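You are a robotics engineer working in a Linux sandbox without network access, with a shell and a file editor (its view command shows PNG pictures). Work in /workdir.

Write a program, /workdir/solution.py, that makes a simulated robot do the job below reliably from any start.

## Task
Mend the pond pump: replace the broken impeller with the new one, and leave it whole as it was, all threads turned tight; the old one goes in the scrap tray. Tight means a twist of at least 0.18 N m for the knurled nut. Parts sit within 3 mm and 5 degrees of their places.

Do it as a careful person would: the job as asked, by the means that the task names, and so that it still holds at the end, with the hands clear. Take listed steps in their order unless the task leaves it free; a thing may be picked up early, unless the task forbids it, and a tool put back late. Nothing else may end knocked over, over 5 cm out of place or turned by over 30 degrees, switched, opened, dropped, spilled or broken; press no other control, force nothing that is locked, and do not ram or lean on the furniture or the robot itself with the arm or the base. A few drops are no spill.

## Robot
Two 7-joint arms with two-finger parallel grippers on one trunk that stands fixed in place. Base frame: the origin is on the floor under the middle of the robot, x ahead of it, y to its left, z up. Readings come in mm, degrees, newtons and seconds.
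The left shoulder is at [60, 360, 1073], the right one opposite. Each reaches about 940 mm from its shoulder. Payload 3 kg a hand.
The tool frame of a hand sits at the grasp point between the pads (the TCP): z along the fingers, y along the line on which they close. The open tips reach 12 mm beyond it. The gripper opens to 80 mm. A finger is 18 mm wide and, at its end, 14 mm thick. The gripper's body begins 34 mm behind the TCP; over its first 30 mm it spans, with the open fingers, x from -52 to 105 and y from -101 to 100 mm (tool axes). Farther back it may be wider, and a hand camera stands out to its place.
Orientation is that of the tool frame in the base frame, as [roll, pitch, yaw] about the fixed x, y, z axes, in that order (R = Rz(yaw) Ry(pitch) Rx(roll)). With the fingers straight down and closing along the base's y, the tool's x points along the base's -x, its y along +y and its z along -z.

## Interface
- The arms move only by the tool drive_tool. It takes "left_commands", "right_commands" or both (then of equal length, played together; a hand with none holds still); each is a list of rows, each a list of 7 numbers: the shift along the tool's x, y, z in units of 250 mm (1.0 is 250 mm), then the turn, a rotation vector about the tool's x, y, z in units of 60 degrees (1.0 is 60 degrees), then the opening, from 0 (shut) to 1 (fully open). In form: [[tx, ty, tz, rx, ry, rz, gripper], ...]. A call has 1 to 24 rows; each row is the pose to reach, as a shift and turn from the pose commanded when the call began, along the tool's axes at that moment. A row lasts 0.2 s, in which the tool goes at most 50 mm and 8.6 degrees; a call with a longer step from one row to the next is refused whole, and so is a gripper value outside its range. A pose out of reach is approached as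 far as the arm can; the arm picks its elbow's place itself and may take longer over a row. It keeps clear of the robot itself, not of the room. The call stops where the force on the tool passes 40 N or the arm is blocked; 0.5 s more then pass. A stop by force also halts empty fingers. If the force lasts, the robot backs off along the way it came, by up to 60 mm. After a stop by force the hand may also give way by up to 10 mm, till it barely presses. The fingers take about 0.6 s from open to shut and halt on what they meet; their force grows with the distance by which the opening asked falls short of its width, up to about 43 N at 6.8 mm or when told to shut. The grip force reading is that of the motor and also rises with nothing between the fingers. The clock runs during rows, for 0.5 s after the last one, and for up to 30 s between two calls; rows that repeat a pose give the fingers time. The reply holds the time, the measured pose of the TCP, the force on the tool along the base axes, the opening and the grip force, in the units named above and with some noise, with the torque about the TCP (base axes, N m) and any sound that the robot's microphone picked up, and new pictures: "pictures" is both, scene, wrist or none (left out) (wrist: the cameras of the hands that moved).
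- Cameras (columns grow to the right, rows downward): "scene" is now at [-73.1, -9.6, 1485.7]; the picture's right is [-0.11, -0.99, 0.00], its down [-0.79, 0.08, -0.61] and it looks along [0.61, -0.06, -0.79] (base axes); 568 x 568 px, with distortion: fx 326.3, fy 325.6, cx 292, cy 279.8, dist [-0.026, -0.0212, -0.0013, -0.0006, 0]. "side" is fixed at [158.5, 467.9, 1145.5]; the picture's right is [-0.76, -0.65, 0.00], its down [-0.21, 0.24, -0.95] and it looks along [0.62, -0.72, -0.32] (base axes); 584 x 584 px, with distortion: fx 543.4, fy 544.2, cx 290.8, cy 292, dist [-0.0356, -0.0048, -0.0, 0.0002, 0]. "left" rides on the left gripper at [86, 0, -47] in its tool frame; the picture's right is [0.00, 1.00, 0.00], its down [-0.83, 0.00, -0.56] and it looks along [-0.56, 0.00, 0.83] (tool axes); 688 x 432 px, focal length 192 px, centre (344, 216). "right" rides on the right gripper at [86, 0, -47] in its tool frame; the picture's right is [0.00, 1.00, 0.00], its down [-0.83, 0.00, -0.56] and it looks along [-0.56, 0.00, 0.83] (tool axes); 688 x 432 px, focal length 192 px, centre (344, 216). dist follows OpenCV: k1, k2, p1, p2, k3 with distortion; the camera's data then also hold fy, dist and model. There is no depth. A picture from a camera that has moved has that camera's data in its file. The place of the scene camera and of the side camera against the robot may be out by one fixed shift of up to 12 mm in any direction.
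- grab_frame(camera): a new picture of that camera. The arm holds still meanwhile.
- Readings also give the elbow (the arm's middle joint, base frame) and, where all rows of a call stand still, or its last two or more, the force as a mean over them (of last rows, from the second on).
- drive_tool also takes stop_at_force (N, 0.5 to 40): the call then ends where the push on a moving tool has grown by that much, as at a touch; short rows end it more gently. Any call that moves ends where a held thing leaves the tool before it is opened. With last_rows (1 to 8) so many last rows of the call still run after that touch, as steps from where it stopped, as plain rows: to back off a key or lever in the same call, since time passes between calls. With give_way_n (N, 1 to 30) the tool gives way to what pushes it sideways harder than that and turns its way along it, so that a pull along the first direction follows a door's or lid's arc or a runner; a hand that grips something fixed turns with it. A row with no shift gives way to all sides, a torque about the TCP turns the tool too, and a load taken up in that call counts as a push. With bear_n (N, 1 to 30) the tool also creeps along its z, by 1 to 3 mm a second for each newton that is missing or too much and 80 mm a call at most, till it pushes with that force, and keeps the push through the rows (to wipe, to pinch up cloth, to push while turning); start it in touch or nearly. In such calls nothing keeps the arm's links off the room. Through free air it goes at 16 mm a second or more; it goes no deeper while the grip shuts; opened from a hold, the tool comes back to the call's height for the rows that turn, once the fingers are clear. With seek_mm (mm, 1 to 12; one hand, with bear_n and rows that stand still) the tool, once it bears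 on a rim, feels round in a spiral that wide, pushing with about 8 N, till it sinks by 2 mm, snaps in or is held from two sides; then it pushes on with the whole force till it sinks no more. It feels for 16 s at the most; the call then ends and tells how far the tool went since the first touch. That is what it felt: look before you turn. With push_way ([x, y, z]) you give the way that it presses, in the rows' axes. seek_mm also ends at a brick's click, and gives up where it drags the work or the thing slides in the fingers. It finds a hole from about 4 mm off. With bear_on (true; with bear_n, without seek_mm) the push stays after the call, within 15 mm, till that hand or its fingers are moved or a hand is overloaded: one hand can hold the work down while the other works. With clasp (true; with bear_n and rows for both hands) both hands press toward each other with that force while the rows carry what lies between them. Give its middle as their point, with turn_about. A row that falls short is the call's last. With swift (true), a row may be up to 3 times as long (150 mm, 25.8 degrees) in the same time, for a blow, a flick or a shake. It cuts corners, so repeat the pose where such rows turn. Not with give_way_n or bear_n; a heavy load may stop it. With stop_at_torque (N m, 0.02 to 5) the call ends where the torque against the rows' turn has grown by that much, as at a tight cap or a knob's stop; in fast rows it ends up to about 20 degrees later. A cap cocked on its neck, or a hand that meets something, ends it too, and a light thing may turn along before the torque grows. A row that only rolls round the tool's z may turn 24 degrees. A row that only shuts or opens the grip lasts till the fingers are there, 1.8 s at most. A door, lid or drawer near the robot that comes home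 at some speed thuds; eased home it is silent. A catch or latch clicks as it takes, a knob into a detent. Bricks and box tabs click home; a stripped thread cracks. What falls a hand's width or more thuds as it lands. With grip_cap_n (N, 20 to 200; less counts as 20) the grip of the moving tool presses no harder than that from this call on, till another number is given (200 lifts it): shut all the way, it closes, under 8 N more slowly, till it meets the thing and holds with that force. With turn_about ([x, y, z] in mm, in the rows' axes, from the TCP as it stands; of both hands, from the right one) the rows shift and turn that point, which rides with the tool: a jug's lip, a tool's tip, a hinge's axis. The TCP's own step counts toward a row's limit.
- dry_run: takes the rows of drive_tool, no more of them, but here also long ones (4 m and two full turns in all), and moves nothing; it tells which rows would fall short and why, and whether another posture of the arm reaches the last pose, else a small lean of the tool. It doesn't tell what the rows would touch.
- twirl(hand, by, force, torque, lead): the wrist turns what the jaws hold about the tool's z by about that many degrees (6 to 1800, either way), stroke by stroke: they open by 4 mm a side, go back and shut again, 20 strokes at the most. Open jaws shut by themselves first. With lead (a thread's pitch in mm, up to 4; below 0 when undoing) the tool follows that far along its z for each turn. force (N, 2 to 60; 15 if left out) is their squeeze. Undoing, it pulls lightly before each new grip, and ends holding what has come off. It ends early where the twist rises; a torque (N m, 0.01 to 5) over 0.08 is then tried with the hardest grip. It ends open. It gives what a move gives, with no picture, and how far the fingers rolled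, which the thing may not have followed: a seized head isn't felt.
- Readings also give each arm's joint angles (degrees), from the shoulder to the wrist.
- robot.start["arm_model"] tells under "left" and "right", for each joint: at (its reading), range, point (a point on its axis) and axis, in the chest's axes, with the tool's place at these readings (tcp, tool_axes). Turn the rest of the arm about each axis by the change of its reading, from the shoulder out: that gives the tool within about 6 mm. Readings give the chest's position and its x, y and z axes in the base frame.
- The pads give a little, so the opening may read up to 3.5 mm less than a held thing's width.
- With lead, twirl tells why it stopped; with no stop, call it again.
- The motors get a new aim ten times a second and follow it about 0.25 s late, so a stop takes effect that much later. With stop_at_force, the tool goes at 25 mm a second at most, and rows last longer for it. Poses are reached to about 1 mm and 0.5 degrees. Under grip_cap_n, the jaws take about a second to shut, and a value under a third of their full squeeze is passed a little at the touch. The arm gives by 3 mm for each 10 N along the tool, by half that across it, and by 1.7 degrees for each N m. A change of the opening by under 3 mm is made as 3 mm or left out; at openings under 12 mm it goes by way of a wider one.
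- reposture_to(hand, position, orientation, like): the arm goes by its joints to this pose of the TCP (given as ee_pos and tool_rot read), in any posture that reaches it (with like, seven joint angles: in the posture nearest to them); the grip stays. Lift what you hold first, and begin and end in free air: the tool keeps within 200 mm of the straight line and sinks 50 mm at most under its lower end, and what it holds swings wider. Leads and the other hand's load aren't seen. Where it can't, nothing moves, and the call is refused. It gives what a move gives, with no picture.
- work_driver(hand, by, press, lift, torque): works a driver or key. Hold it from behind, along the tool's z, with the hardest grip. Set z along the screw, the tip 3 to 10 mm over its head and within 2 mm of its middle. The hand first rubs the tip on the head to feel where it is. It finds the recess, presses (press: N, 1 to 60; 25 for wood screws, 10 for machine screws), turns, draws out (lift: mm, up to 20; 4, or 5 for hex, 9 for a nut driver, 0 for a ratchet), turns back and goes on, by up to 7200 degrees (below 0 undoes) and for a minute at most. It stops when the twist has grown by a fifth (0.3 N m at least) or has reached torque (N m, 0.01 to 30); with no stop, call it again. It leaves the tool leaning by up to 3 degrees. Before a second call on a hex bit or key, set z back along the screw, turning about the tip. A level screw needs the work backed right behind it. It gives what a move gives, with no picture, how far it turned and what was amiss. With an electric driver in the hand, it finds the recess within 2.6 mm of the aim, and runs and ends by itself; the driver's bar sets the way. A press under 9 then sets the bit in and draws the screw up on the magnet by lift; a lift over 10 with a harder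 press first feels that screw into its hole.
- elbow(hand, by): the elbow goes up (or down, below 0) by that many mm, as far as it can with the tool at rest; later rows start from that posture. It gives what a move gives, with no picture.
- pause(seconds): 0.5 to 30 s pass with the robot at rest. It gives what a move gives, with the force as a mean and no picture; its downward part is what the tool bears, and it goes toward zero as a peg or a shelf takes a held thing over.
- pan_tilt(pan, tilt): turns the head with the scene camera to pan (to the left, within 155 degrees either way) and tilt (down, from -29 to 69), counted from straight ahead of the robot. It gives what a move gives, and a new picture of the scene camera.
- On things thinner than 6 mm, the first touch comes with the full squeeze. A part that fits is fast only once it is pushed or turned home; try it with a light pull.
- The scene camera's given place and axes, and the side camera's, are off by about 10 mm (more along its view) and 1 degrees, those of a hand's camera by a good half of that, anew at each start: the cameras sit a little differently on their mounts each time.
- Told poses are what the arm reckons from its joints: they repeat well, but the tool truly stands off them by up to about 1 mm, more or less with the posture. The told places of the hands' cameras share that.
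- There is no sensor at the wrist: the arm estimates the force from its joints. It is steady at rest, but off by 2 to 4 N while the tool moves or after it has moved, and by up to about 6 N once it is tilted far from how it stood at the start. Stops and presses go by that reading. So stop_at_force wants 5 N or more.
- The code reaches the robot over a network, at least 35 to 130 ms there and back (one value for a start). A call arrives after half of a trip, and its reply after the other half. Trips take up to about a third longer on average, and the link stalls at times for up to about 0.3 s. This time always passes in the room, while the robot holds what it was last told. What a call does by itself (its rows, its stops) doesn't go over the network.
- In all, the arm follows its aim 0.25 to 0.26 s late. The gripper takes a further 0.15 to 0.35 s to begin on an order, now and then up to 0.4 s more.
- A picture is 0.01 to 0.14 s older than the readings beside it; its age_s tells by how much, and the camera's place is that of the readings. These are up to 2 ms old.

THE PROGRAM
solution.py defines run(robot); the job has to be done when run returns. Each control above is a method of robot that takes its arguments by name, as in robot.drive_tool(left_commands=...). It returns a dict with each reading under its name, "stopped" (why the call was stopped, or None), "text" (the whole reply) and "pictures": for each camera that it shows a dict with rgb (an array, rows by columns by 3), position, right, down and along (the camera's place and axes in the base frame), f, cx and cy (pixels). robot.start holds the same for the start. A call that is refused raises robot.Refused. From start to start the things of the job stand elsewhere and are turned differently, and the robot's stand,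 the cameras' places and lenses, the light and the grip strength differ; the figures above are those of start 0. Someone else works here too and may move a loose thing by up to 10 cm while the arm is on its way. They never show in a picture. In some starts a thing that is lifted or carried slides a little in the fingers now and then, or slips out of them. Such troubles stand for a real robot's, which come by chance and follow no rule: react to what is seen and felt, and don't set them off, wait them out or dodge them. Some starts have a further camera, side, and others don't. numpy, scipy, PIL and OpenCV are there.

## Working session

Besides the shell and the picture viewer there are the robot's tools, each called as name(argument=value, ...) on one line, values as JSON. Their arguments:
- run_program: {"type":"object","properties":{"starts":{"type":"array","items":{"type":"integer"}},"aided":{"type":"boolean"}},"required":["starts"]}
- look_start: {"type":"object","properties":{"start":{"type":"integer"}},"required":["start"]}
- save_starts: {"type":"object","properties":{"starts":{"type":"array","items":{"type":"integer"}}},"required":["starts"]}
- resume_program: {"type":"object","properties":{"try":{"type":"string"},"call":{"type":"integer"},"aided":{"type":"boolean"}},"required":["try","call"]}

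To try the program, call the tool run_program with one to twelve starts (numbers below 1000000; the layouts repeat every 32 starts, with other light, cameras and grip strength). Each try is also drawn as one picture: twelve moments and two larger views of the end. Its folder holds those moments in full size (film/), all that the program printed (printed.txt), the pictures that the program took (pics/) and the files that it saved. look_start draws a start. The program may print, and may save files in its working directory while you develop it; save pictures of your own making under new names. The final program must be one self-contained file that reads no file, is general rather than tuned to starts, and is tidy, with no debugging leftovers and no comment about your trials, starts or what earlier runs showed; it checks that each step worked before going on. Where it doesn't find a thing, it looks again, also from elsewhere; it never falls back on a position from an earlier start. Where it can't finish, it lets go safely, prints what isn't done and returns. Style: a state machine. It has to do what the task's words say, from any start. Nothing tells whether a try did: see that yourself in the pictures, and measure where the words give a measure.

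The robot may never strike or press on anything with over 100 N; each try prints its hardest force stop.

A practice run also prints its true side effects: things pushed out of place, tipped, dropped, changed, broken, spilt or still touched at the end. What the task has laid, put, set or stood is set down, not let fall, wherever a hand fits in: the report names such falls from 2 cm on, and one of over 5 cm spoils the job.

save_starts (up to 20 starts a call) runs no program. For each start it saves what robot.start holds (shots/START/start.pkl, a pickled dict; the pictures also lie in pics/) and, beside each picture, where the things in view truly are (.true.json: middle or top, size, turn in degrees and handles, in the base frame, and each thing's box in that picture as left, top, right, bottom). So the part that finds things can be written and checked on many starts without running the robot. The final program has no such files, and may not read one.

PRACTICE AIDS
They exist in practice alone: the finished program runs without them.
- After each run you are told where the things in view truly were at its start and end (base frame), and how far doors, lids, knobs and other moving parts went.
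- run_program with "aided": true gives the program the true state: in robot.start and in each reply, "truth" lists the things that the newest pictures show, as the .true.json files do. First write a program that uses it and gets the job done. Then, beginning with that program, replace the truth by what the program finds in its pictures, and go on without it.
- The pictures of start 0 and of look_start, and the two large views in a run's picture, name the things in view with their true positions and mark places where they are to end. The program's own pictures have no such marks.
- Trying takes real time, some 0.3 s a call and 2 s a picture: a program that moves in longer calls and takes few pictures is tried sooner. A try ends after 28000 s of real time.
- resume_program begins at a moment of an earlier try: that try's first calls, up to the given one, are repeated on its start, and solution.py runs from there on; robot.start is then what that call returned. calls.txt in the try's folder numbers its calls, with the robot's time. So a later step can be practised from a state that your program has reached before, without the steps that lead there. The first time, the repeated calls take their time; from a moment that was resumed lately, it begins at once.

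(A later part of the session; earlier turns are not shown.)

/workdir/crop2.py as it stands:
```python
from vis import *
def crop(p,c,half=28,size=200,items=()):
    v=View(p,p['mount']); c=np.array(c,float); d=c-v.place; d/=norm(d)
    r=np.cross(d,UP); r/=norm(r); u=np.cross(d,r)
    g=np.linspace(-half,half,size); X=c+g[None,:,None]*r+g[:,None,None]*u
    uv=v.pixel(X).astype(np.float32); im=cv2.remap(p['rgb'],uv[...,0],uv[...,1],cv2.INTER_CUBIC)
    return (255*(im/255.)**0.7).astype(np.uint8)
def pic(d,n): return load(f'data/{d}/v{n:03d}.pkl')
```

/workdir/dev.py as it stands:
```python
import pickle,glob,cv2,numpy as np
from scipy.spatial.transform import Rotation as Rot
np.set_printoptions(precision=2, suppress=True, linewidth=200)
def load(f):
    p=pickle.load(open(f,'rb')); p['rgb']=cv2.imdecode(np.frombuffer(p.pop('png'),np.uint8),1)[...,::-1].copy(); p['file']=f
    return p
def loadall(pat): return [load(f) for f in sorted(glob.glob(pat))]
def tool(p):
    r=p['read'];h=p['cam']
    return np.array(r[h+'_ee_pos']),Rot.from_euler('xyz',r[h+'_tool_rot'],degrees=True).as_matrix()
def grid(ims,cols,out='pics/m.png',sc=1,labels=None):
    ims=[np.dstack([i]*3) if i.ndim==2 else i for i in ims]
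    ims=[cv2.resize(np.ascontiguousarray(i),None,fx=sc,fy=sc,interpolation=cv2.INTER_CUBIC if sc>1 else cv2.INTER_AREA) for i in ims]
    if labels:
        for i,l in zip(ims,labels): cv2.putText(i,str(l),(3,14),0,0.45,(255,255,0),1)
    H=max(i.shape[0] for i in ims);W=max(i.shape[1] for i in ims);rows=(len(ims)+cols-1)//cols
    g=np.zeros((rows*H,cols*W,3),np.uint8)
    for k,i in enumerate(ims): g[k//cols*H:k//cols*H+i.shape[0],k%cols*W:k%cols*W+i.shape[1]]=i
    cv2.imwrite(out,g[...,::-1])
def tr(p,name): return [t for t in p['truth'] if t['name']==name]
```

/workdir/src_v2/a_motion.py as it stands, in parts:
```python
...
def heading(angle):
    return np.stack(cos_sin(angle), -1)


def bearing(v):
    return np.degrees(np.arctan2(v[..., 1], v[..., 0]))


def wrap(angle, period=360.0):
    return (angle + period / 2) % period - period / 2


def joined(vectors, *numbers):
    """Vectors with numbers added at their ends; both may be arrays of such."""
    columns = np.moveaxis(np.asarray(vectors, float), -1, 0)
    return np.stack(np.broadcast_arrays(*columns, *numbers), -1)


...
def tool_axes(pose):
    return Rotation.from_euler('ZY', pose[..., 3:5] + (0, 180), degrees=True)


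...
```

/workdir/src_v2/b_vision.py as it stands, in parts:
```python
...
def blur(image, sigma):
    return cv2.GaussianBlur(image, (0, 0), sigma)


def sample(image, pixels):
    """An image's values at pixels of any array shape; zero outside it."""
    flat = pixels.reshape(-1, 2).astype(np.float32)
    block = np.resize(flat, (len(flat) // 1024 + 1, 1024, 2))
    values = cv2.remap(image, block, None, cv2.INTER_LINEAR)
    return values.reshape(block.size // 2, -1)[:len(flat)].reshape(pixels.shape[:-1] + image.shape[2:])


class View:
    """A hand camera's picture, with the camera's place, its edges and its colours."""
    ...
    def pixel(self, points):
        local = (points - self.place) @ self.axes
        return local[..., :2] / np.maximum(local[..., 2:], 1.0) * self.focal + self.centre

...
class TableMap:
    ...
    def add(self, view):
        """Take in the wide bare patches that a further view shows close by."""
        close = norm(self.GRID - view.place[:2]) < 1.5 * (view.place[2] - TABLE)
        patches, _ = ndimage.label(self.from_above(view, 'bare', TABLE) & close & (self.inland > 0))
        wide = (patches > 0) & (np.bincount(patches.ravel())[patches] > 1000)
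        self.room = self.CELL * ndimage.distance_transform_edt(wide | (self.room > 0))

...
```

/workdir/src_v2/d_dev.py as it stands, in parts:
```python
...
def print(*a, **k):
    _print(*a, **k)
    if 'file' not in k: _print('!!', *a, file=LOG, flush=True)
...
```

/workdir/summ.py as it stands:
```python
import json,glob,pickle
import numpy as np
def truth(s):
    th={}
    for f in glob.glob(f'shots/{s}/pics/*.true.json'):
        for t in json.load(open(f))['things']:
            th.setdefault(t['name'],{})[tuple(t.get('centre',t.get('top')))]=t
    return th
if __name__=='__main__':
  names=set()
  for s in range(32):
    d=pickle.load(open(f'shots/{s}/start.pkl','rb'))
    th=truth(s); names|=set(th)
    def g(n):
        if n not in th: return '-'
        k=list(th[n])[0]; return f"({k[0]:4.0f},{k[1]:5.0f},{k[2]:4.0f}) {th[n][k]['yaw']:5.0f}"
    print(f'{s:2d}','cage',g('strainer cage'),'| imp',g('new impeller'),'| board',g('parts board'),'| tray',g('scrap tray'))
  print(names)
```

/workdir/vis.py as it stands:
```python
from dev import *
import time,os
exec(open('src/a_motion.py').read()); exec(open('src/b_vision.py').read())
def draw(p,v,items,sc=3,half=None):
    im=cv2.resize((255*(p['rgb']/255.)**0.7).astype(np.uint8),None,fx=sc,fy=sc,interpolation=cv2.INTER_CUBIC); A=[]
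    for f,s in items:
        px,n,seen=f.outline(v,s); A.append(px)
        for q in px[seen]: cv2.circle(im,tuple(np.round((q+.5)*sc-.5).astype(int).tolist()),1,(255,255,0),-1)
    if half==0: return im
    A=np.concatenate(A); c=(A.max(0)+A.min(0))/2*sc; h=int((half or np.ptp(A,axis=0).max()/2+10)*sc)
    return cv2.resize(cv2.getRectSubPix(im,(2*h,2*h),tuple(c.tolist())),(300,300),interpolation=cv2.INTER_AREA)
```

```bash
cd /workdir && python3 - <<'EOF'
from crop2 import *
ims=[]
for d in ('016_start13','017_start33','017_start43'):
    p=pic(d,2); print(d,p['read']['right_elbow'],p['read']['left_elbow'],p['read']['right_joint angles'])
    ims.append(cv2.imread(sorted(glob.glob(f'runs/{d}/film/*'))[0])[...,::-1]); ims.append(p['rgb'])
grid(ims,2,sc=0.9)
import pickle
s=pickle.load(open('shots/11/start.pkl','rb')); print(s['arm_model']['right'])
for n in range(32):
    s=pickle.load(open(f'shots/{n}/start.pkl','rb')); print(n,s['right_ee_pos'],s['right_elbow'],s['right_joint angles'],'|',s['left_ee_pos'],s['left_elbow'])
EOF
```

```text
016_start13 [-73.9, -455.9, 1355.0] [-77.9, 460.9, 1350.9] [29.1, -44.5, -13.2, 165.7, -27.4, 38.1, 36.7]
017_start33 [-78.1, -460.9, 1351.0] [-77.9, 461.0, 1351.1] [29.7, -45.6, -13.6, 166.6, -28.4, 38.1, 37.6]
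017_start43 [-69.1, -440.1, 1362.0] [-77.0, 461.9, 1351.0] [26.4, -42.0, -10.2, 163.8, -23.1, 37.9, 33.4]
{'at': [29.11, -1.9, 5.95, 129.82, 0.21, 51.98, 34.87], 'range': [[-164.0, 164.0], [-99.0, 99.0], [-164.0, 164.0], [6.0, 174.0], [-164.0, 164.0], [-33.0, 179.0], [-209.0, 119.0]], 'point': [[60.0, -360.0, 0.0], [60.0, -360.0, 0.0], [50.9, -365.1, 315.8], [118.4, -317.7, 318.5], [408.2, -115.2, 147.6], [408.2, -115.2, 147.6], [480.5, -64.7, 40.7]], 'axis': [[0.0, 0.0, 1.0], [-0.4864, 0.8737, 0.0], [-0.0289, -0.0161, 0.9995], [-0.5743, 0.8187, -0.0034], [0.6469, 0.4512, -0.6147], [-0.5724, 0.8199, -0.0006], [0.0016, 0.0004, -1.0]], 'slides': [False, False, False, False, False, False, False], 'tcp': [480.7, -64.7, -59.3], 'tool_axes': [[-1.0, -0.0009, -0.0016], [-0.0009, 1.0, 0.0004], [0.0016, 0.0004, -1.0]]}
0 [423.0, -333.1, 1063.6] [-41.1, -355.9, 1384.1] [0.4, -32.6, 3.6, 151.4, 2.2, 61.1, 2.4] | [578.7, 132.2, 1018.3] [168.0, 314.9, 1377.8]
1 [600.0, -137.5, 1010.7] [185.9, -313.1, 1370.9] [17.6, 9.7, 5.0, 115.3, -1.0, 55.1, 23.1] | [585.1, 322.6, 1068.4] [124.1, 355.0, 1393.1]
2 [656.5, -126.5, 1084.1] [216.3, -305.0, 1354.9] [16.9, 15.8, 5.1, 95.7, -1.5, 68.6, 22.3] | [503.4, 251.7, 1048.9] [59.9, 348.8, 1399.1]
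3 [475.0, -311.6, 1017.0] [37.0, -353.8, 1399.0] [2.0, -18.5, 4.7, 147.0, 1.9, 51.5, 5.1] | [536.6, 133.2, 1106.6] [109.1, 334.0, 1394.9]
4 [408.9, -38.5, 1068.5] [65.8, -346.0, 1398.8] [36.8, -12.3, 5.6, 132.7, 1.4, 59.5, 41.6] | [464.3, 350.7, 1037.3] [14.0, 362.0, 1396.0]
5 [484.9, -3.3, 1091.4] [125.1, -306.0, 1387.9] [35.4, 0.4, 4.6, 115.0, -0.1, 64.6, 40.0] | [422.9, 464.9, 1084.4] [-25.9, 328.2, 1385.9]
6 [507.7, -293.5, 1101.5] [41.9, -353.9, 1399.1] [3.3, -17.7, 4.7, 133.2, 1.5, 64.6, 7.2] | [542.8, 184.8, 1060.5] [109.9, 339.1, 1395.1]
7 [526.6, -292.0, 1009.9] [94.0, -351.1, 1398.0] [3.7, -8.5, 4.5, 138.1, 0.9, 50.4, 7.6] | [570.8, 158.6, 1087.4] [133.9, 330.0, 1390.0]
8 [536.9, -346.0, 1059.9] [80.0, -361.0, 1399.0] [2.8, -11.2, -1.1, 133.0, -0.3, 58.3, 1.9] | [639.0, 235.1, 1075.6] [180.9, 337.0, 1376.0]
9 [610.3, -232.1, 1112.1] [148.0, -340.1, 1387.0] [8.4, 1.5, 4.8, 110.6, -0.2, 68.1, 13.3] | [467.5, 214.2, 1113.6] [17.0, 361.0, 1396.9]
10 [599.9, -304.3, 1094.8] [131.8, -352.1, 1390.9] [4.8, -1.8, 1.1, 117.1, 0.0, 64.7, 5.9] | [639.2, 241.4, 1079.9] [179.2, 339.1, 1376.1]
11 [480.5, -64.8, 1013.6] [117.9, -318.0, 1392.1] [29.1, -1.9, 5.9, 129.8, 0.2, 52.0, 34.9] | [445.1, 296.9, 1019.6] [6.1, 356.9, 1395.1]
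12 [492.3, -349.9, 1112.6] [18.9, -361.0, 1397.0] [1.3, -21.8, 0.0, 135.3, 0.0, 66.5, 1.3] | [504.5, 146.7, 1100.3] [78.1, 345.0, 1399.0]
13 [613.0, -221.4, 1031.6] [171.7, -333.9, 1378.9] [9.8, 6.0, 4.4, 117.0, -0.6, 56.9, 14.6] | [604.6, 307.7, 1054.1] [146.9, 351.9, 1388.1]
14 [561.5, -136.0, 1008.0] [157.0, -319.0, 1382.3] [18.9, 4.3, 5.3, 123.0, -0.6, 52.7, 24.6] | [587.0, 317.9, 1092.4] [118.9, 355.0, 1394.1]
15 [596.5, -181.6, 1111.6] [146.1, -331.9, 1387.1] [14.2, 1.5, 4.2, 110.6, -0.1, 67.9, 18.5] | [556.9, 388.9, 1032.2] [109.1, 362.9, 1396.0]
16 [594.7, -365.2, 1093.0] [124.9, -361.0, 1393.0] [-0.4, -3.1, -0.2, 118.9, 0.0, 64.2, -0.5] | [614.1, 183.0, 1112.5] [162.0, 329.9, 1381.9]
17 [495.1, -146.1, 1070.6] [79.0, -344.9, 1399.1] [20.6, -10.6, 5.4, 130.6, 1.1, 59.9, 25.3] | [595.6, 319.2, 1090.3] [128.0, 355.0, 1391.9]
18 [576.7, -276.9, 1046.5] [127.0, -347.9, 1393.0] [5.3, -2.7, 3.8, 125.6, 0.2, 57.0, 9.0] | [492.6, 265.4, 1005.9] [68.1, 350.0, 1399.0]
19 [637.7, -229.6, 1082.4] [178.9, -336.0, 1375.9] [8.2, 7.2, 4.7, 107.7, -0.7, 65.2, 13.2] | [592.8, 285.6, 1055.5] [138.0, 348.9, 1390.0]
20 [488.8, -196.2, 1036.1] [67.0, -348.1, 1398.9] [13.4, -12.9, 7.3, 138.3, 2.0, 54.5, 19.4] | [638.8, 235.9, 1031.6] [192.0, 336.0, 1371.0]
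21 [687.9, -50.0, 1053.6] [261.9, -266.0, 1312.0] [23.8, 28.4, 3.3, 81.3, -1.7, 70.4, 27.2] | [559.6, 359.2, 1062.3] [100.0, 359.0, 1397.1]
22 [595.3, -302.3, 1046.1] [142.0, -350.9, 1389.0] [4.9, -0.1, 1.2, 122.5, 0.0, 57.6, 6.1] | [539.8, 213.6, 1051.2] [103.1, 342.1, 1396.0]
23 [580.3, -127.3, 1091.6] [150.8, -321.0, 1384.1] [19.8, 3.0, 4.4, 111.7, -0.3, 65.3, 24.3] | [523.5, 426.0, 1094.5] [60.0, 360.0, 1399.9]
24 [454.6, -243.6, 1108.2] [-3.8, -361.0, 1393.1] [9.2, -25.7, 6.5, 139.1, 3.1, 66.4, 13.8] | [529.1, 92.2, 1086.6] [122.0, 323.9, 1391.8]
25 [482.4, -54.0, 1026.8] [118.8, -315.8, 1390.9] [32.0, -1.6, 3.9, 127.3, 0.1, 54.3, 35.9] | [406.8, 363.3, 1074.2] [-62.2, 364.9, 1375.9]
26 [408.5, -35.8, 1046.2] [73.0, -339.9, 1399.0] [36.8, -10.6, 5.9, 134.4, 1.4, 56.2, 41.9] | [545.1, 345.7, 1053.2] [88.9, 358.0, 1398.0]
27 [520.4, -223.8, 1111.3] [64.9, -348.1, 1398.9] [8.2, -13.4, 7.7, 127.3, 1.9, 65.9, 15.0] | [654.5, 152.6, 1091.3] [206.9, 315.1, 1361.0]
28 [651.3, -175.2, 1044.0] [209.1, -318.1, 1361.0] [13.5, 13.7, 4.2, 104.7, -1.3, 61.8, 17.9] | [577.7, 378.7, 1069.4] [115.0, 361.9, 1395.0]
29 [452.8, -272.2, 1012.7] [22.1, -353.9, 1397.1] [5.7, -21.1, 6.9, 149.9, 3.3, 51.1, 10.1] | [551.4, 230.7, 1013.2] [125.1, 342.1, 1393.0]
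30 [579.5, -8.6, 1089.1] [188.0, -279.0, 1361.9] [29.4, 13.0, 5.2, 98.8, -1.2, 68.1, 34.8] | [391.0, 401.6, 1075.7] [-75.1, 337.1, 1369.0]
31 [557.4, -398.0, 1070.7] [97.1, -361.9, 1398.1] [-5.0, -8.2, 0.7, 128.0, 0.1, 60.1, -4.4] | [548.6, 140.2, 1079.6] [123.0, 329.9, 1392.0]
```

View /workdir/pics/m.png

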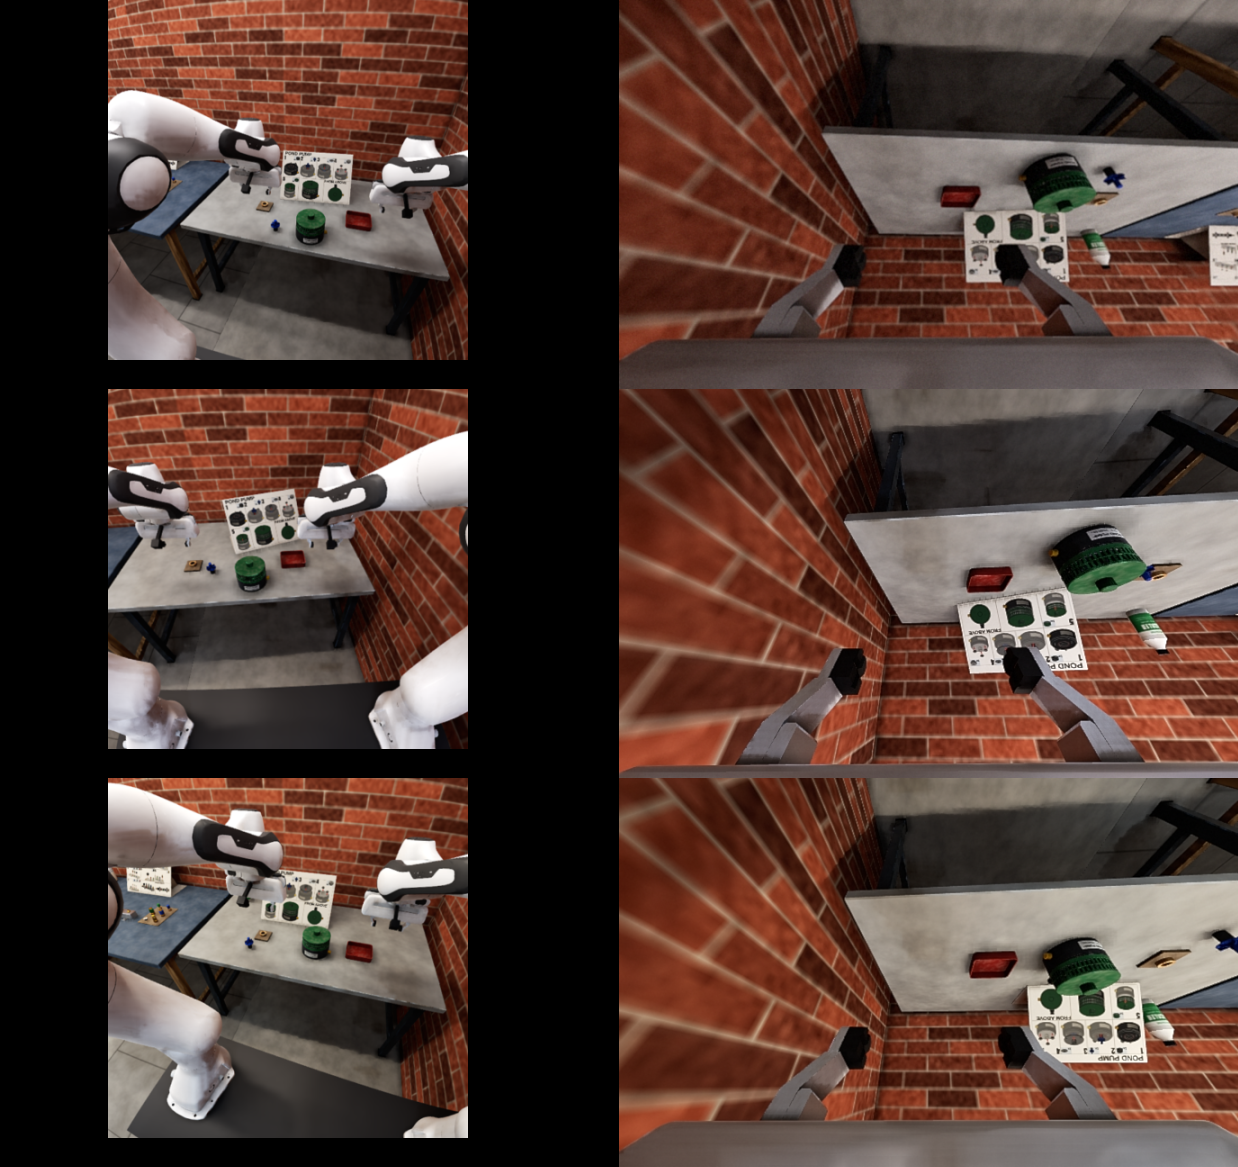

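```bash
cd /workdir && cat > wall.py <<'EOF'
from vis import *
from summ import truth
ims=[]; R={}
for n in range(32):
    s=pickle.load(open(f'shots/{n}/start.pkl','rb')); p=s['pictures']['right']; v=View(p)
    G=np.stack(np.meshgrid(np.arange(-400,700,4.),np.arange(-1200,-300,4.)),-1)
    px=v.pixel(joined(G,0)); im=sample(v.rgb,px); ok=(px>3).all(-1)&(px[...,0]<684)&(px[...,1]<v.last_row)
    red=blur(((im[...,0]>1.45*im[...,2])&(im[...,0]>1.3*im[...,1])).astype(np.float32),2)>0.5
    P=[]
    for j in range(G.shape[1]):
        c=red[:,j]; o=ok[:,j]
        if o.sum()<100: continue
        sc=np.cumsum(np.where(o,c*2-1.,0)); k=sc.argmax()
        if sc[k]>15: P.append(G[k,j])
    P=np.array(P); best=None
    for a in np.arange(-20,20,0.25):
        d=P@heading(a+90)
        for d0 in d[::3]:
            c=(abs(d-d0)<6).sum()
            if best is None or c>best[0]: best=(c,a,d0)
    c,a,d0=best; y=lambda x:(d0+x*np.sin(np.radians(a)))/np.cos(np.radians(a))
    T=truth(n); tr_=list(T['scrap tray'])[0]; pump=list(T['strainer cage'])[0]
    print(n,c,len(P),'yaw',a,'wall y at x=-80,60,400,800:',[int(y(x)) for x in (-80,60,400,800)],'tray dist',int(np.array(tr_[:2])@heading(a+90)-d0),'pump',pump[:2],int(np.array(pump[:2])@heading(a+90)-d0))
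    R[n]=(a,d0)
pickle.dump(R,open('data/walls.pkl','wb'))
EOF
python3 wall.py
```

```text
0 127 149 yaw -8.5 wall y at x=-80,60,400,800: [-694, -715, -765, -825] tray dist 473 pump (676.0, -83.0) 716
1 93 107 yaw 2.75 wall y at x=-80,60,400,800: [-572, -565, -549, -529] tray dist 464 pump (647.0, 140.0) 676
2 82 91 yaw 2.0 wall y at x=-80,60,400,800: [-648, -643, -631, -617] tray dist 478 pump (814.0, 141.0) 757
3 130 142 yaw -10.25 wall y at x=-80,60,400,800: [-578, -604, -665, -738] tray dist 442 pump (756.0, -52.0) 667
4 162 162 yaw 7.0 wall y at x=-80,60,400,800: [-640, -623, -581, -532] tray dist 458 pump (764.0, 204.0) 735
5 144 144 yaw 13.5 wall y at x=-80,60,400,800: [-609, -575, -494, -398] tray dist 457 pump (704.0, 366.0) 765
6 78 78 yaw -10.5 wall y at x=-80,60,400,800: [-688, -714, -777, -851] tray dist 461 pump (742.0, -36.0) 791
7 104 129 yaw -4.75 wall y at x=-80,60,400,800: [-633, -644, -672, -706] tray dist 458 pump (757.0, -34.0) 666
8 99 119 yaw -5.25 wall y at x=-80,60,400,800: [-673, -686, -717, -754] tray dist 450 pump (737.0, -71.0) 674
9 104 115 yaw 2.0 wall y at x=-80,60,400,800: [-615, -610, -598, -584] tray dist 465 pump (768.0, 129.0) 714
10 65 66 yaw -3.25 wall y at x=-80,60,400,800: [-652, -660, -679, -702] tray dist 462 pump (684.0, 40.0) 734
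11 117 140 yaw 3.0 wall y at x=-80,60,400,800: [-561, -554, -536, -515] tray dist 454 pump (727.0, 161.0) 679
12 84 84 yaw -9.25 wall y at x=-80,60,400,800: [-723, -746, -801, -866] tray dist 445 pump (741.0, -93.0) 754
13 108 108 yaw -2.75 wall y at x=-80,60,400,800: [-562, -568, -585, -604] tray dist 458 pump (710.0, 95.0) 694
14 120 120 yaw -3.0 wall y at x=-80,60,400,800: [-567, -574, -592, -613] tray dist 458 pump (738.0, 91.0) 700
15 73 77 yaw 0.5 wall y at x=-80,60,400,800: [-673, -671, -669, -665] tray dist 469 pump (677.0, 146.0) 812
16 12 12 yaw -17.75 wall y at x=-80,60,400,800: [-609, -654, -763, -891] tray dist 520 pump (677.0, -50.0) 763
17 140 141 yaw 0.75 wall y at x=-80,60,400,800: [-661, -659, -655, -649] tray dist 464 pump (790.0, 86.0) 736
18 49 96 yaw -11.5 wall y at x=-80,60,400,800: [-1006, -1034, -1103, -1185] tray dist 937 pump (762.0, 34.0) 1187
19 74 105 yaw -7.25 wall y at x=-80,60,400,800: [-532, -550, -593, -644] tray dist 465 pump (771.0, 46.0) 681
20 136 140 yaw 1.25 wall y at x=-80,60,400,800: [-741, -738, -731, -722] tray dist 462 pump (792.0, 64.0) 786
21 81 91 yaw 11.0 wall y at x=-80,60,400,800: [-668, -641, -575, -497] tray dist 454 pump (710.0, 212.0) 713
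22 95 95 yaw -5.0 wall y at x=-80,60,400,800: [-674, -686, -716, -751] tray dist 470 pump (800.0, -50.0) 698
23 120 120 yaw 12.75 wall y at x=-80,60,400,800: [-731, -699, -622, -532] tray dist 461 pump (749.0, 195.0) 720
24 99 106 yaw -12.75 wall y at x=-80,60,400,800: [-680, -712, -789, -879] tray dist 463 pump (657.0, -83.0) 745
25 140 141 yaw 9.0 wall y at x=-80,60,400,800: [-577, -555, -501, -438] tray dist 448 pump (723.0, 341.0) 781
26 161 161 yaw 11.75 wall y at x=-80,60,400,800: [-713, -683, -613, -530] tray dist 463 pump (730.0, 221.0) 749
27 98 118 yaw -4.5 wall y at x=-80,60,400,800: [-716, -727, -754, -786] tray dist 467 pump (704.0, -24.0) 752
28 10 10 yaw -17.25 wall y at x=-80,60,400,800: [-457, -500, -606, -730] tray dist 554 pump (746.0, 120.0) 796
29 148 148 yaw 0.5 wall y at x=-80,60,400,800: [-724, -722, -719, -716] tray dist 467 pump (721.0, -1.0) 716
30 120 120 yaw 10.25 wall y at x=-80,60,400,800: [-585, -560, -498, -426] tray dist 466 pump (667.0, 332.0) 770
31 34 34 yaw -16.75 wall y at x=-80,60,400,800: [-677, -719, -822, -942] tray dist 489 pump (704.0, -99.0) 780
```

```bash
cd /workdir && python3 - <<'EOF'
from vis import *
W=pickle.load(open('data/walls.pkl','rb')); rows=[]
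for f in sorted(glob.glob('data/01[67]_*/v*.pkl')):
    p=pickle.load(open(f,'rb')); h=p['cam']; r=p['read']; sg=1 if h=='left' else -1
    if p['tag']=='survey': continue
    pos=np.array(r[h+'_ee_pos']); yaw,lean,_=(Rotation.from_euler('xyz',r[h+'_tool_rot'],degrees=True)*tool_axes(np.zeros(5))).as_euler('ZYX',degrees=True)
    az=bearing(pos[:2]-(60,360*sg)); e=np.array(r[h+'_elbow']); off=(e[:2]-(60,360*sg))@heading(az+90)
    rows.append((abs(off),f[5:-4],h[0],pos.round(),round(wrap(yaw-az)),round(lean),e.round(),round(off),np.array(r[h+'_joint angles']).round()))
rows.sort(key=lambda r:-r[0]); seen=set()
for r in rows:
    k=(r[1][:11],r[4]//10,r[5])
    if k not in seen and len(seen)<32: seen.add(k); print(*r[1:])
print(np.percentile([r[0] for r in rows if r[5]==0],[50,90,99,100]))
EOF
head -c 600 runs/017_start40/calls.txt
```

```text
016_start21/v030 l [495. 472. 789.] 179 44 [ 154.  584. 1291.] 194 [ -83.   39.   55.  146. -164.   33.  -50.]
016_start21/v036 l [707. 212. 885.] -165 0 [ 326.  454. 1238.] 151 [ -34.   51.   57.   98.  -49.   60. -137.]
017_start37/v078 l [704. 366. 885.] -165 1 [ 283.  512. 1257.] 150 [ -49.   46.   56.  104.  -47.   55. -137.]
016_start21/v037 l [666.  28. 848.] -136 0 [ 359.  357. 1204.] 141 [ -12.   57.   53.   90.  -51.   60. -110.]
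016_start21/v031 l [642.   6. 883.] -50 0 [ 335.  331. 1247.] 118 [ -6.  47.  46.  94. -39.  57. -28.]
017_start37/v087 l [603. 724. 851.] 176 1 [ 198.  591. 1259.] 115 [ -71.   44.   42.  102.  -37.   48. -162.]
017_start44/v029 r [556. -71. 849.] 165 0 [ 290. -359. 1305.] -115 [ -14.   33.   45.  120.  -36.   40. -141.]
017_start37/v042 l [610. 548. 809.] 52 0 [ 308.  327. 1283.] -111 [ 19.  38. -38. 118.  38.  37.  27.]
016_start21/v041 l [746. 412. 809.] -111 0 [ 325.  491. 1212.] 110 [-36.  53.  39.  91. -41.  50. -88.]
017_start33/v056 l [647. 141. 885.] -165 0 [ 300.  385. 1294.] 107 [ -20.   36.   44.  109.  -33.   49. -144.]
017_start37/v067 l [675. 192. 832.] -50 -1 [ 321.  399. 1265.] 107 [-19.  42.  37. 106. -35.  44. -28.]
016_start0/v056 r [653. -37. 885.] -171 0 [ 327. -336. 1260.] -107 [  -7.   44.   43.   96.  -35.   55. -169.]
017_start38/v029 r [580. 115. 849.] 168 0 [ 332. -255. 1219.] -106 [  10.   52.   41.   87.  -39.   55. -147.]
017_start47/v050 l [676. 148. 885.] -165 0 [ 314.  384. 1277.] 105 [ -18.   40.   42.  102.  -34.   52. -144.]
017_start37/v035 l [704. 367. 885.] 75 0 [ 287.  257. 1284.] -105 [ 37.  38. -42. 104.  33.  50.  55.]
017_start48/v047 r [631. -27. 885.] -171 0 [ 317. -331. 1272.] -105 [  -6.   41.   42.  100.  -33.   52. -169.]
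017_start38/v043 r [664. -26. 884.] -171 0 [ 333. -326. 1249.] -103 [  -4.   46.   41.   91.  -35.   56. -170.]
016_start22/v062 r [ 695. -127.  885.] -171 0 [ 326. -370. 1262.] -101 [ -14.   43.   40.   96.  -33.   54. -170.]
017_start39/v049 r [657. -54. 885.] -171 0 [ 321. -339. 1268.] -100 [  -7.   42.   40.   98.  -32.   52. -170.]
017_start44/v043 r [688. -64. 885.] -171 0 [ 335. -340. 1248.] -99 [  -7.   46.   40.   91.  -34.   56. -170.]
016_start13/v033 l [708. 271. 849.] 173 0 [ 316.  425. 1265.] 99 [ -25.   42.   37.  102.  -33.   47. -168.]
016_start2/v035 l [658. 282. 850.] 172 0 [ 288.  430. 1296.] 99 [ -29.   35.   38.  114.  -32.   42. -167.]
016_start22/v075 r [ 645. -262.  854.] -175 6 [ 276. -424. 1310.] -99 [ -30.   31.   38.  121.  -34.   32. -163.]
016_start3/v054 r [662. -70. 885.] -171 0 [ 320. -343. 1270.] -98 [  -8.   41.   39.   98.  -32.   52. -170.]
017_start37/v047 l [752. 349. 885.] 99 0 [ 313.  260. 1254.] -96 [ 33.  44. -39.  92.  33.  54.  81.]
016_start21/v045 l [626. 356. 802.] -61 0 [ 281.  454. 1294.] 96 [-34.  35.  32. 121. -34.  33. -38.]
017_start48/v032 r [678. -49. 885.] 165 0 [ 331. -330. 1252.] -95 [  -4.   45.   38.   91.  -32.   56. -147.]
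017_start38/v050 r [690. -62. 875.] -178 24 [ 316. -343. 1275.] -94 [  -6.   39.   30.  108.  -46.   19. -151.]
016_start0/v032 r [676. -84. 885.] 165 0 [ 323. -345. 1267.] -94 [  -8.   42.   38.   96.  -31.   53. -146.]
017_start42/v032 l [683.  41. 885.] -165 0 [ 334.  324. 1247.] 93 [  -3.   46.   38.   89.  -33.   56. -147.]
016_start21/v019 l [658. 201. 878.] 171 0 [ 291.  394. 1302.] 92 [ -21.   33.   38.  111.  -29.   46. -170.]
017_start37/v056 l [588. 334. 791.] -162 43 [ 271.  442. 1308.] 92 [ -33.   31.   33.  133. -141.   31.  -38.]
[ 24.43  83.71 107.12 150.68]
1 1.7 s reposture_to
2 2.9 s drive_tool
3 5.6 s reposture_to
4 6.8 s drive_tool
5 9.3 s reposture_to
6 11.6 s reposture_to
7 13.8 s drive_tool
8 15.7 s drive_tool
9 17.9 s drive_tool
10 20.3 s drive_tool
11 22.8 s drive_tool
12 25.3 s drive_tool
13 29.8 s drive_tool
14 32.5 s drive_tool
15 34.7 s reposture_to
16 36.9 s reposture_to
17 39.1 s drive_tool
18 41.0 s drive_tool
19 43.6 s drive_tool
20 45.9 s drive_tool
21 48.1 s drive_tool
22 54.0 s drive_tool
23 56.3 s drive_tool
24 61.8 s drive_tool
25 64.1 s reposture_to
26 66.3 s reposture_to
27 68.3 s drive_tool
28 69.7 s drive_tool
29 71.5 s 
```

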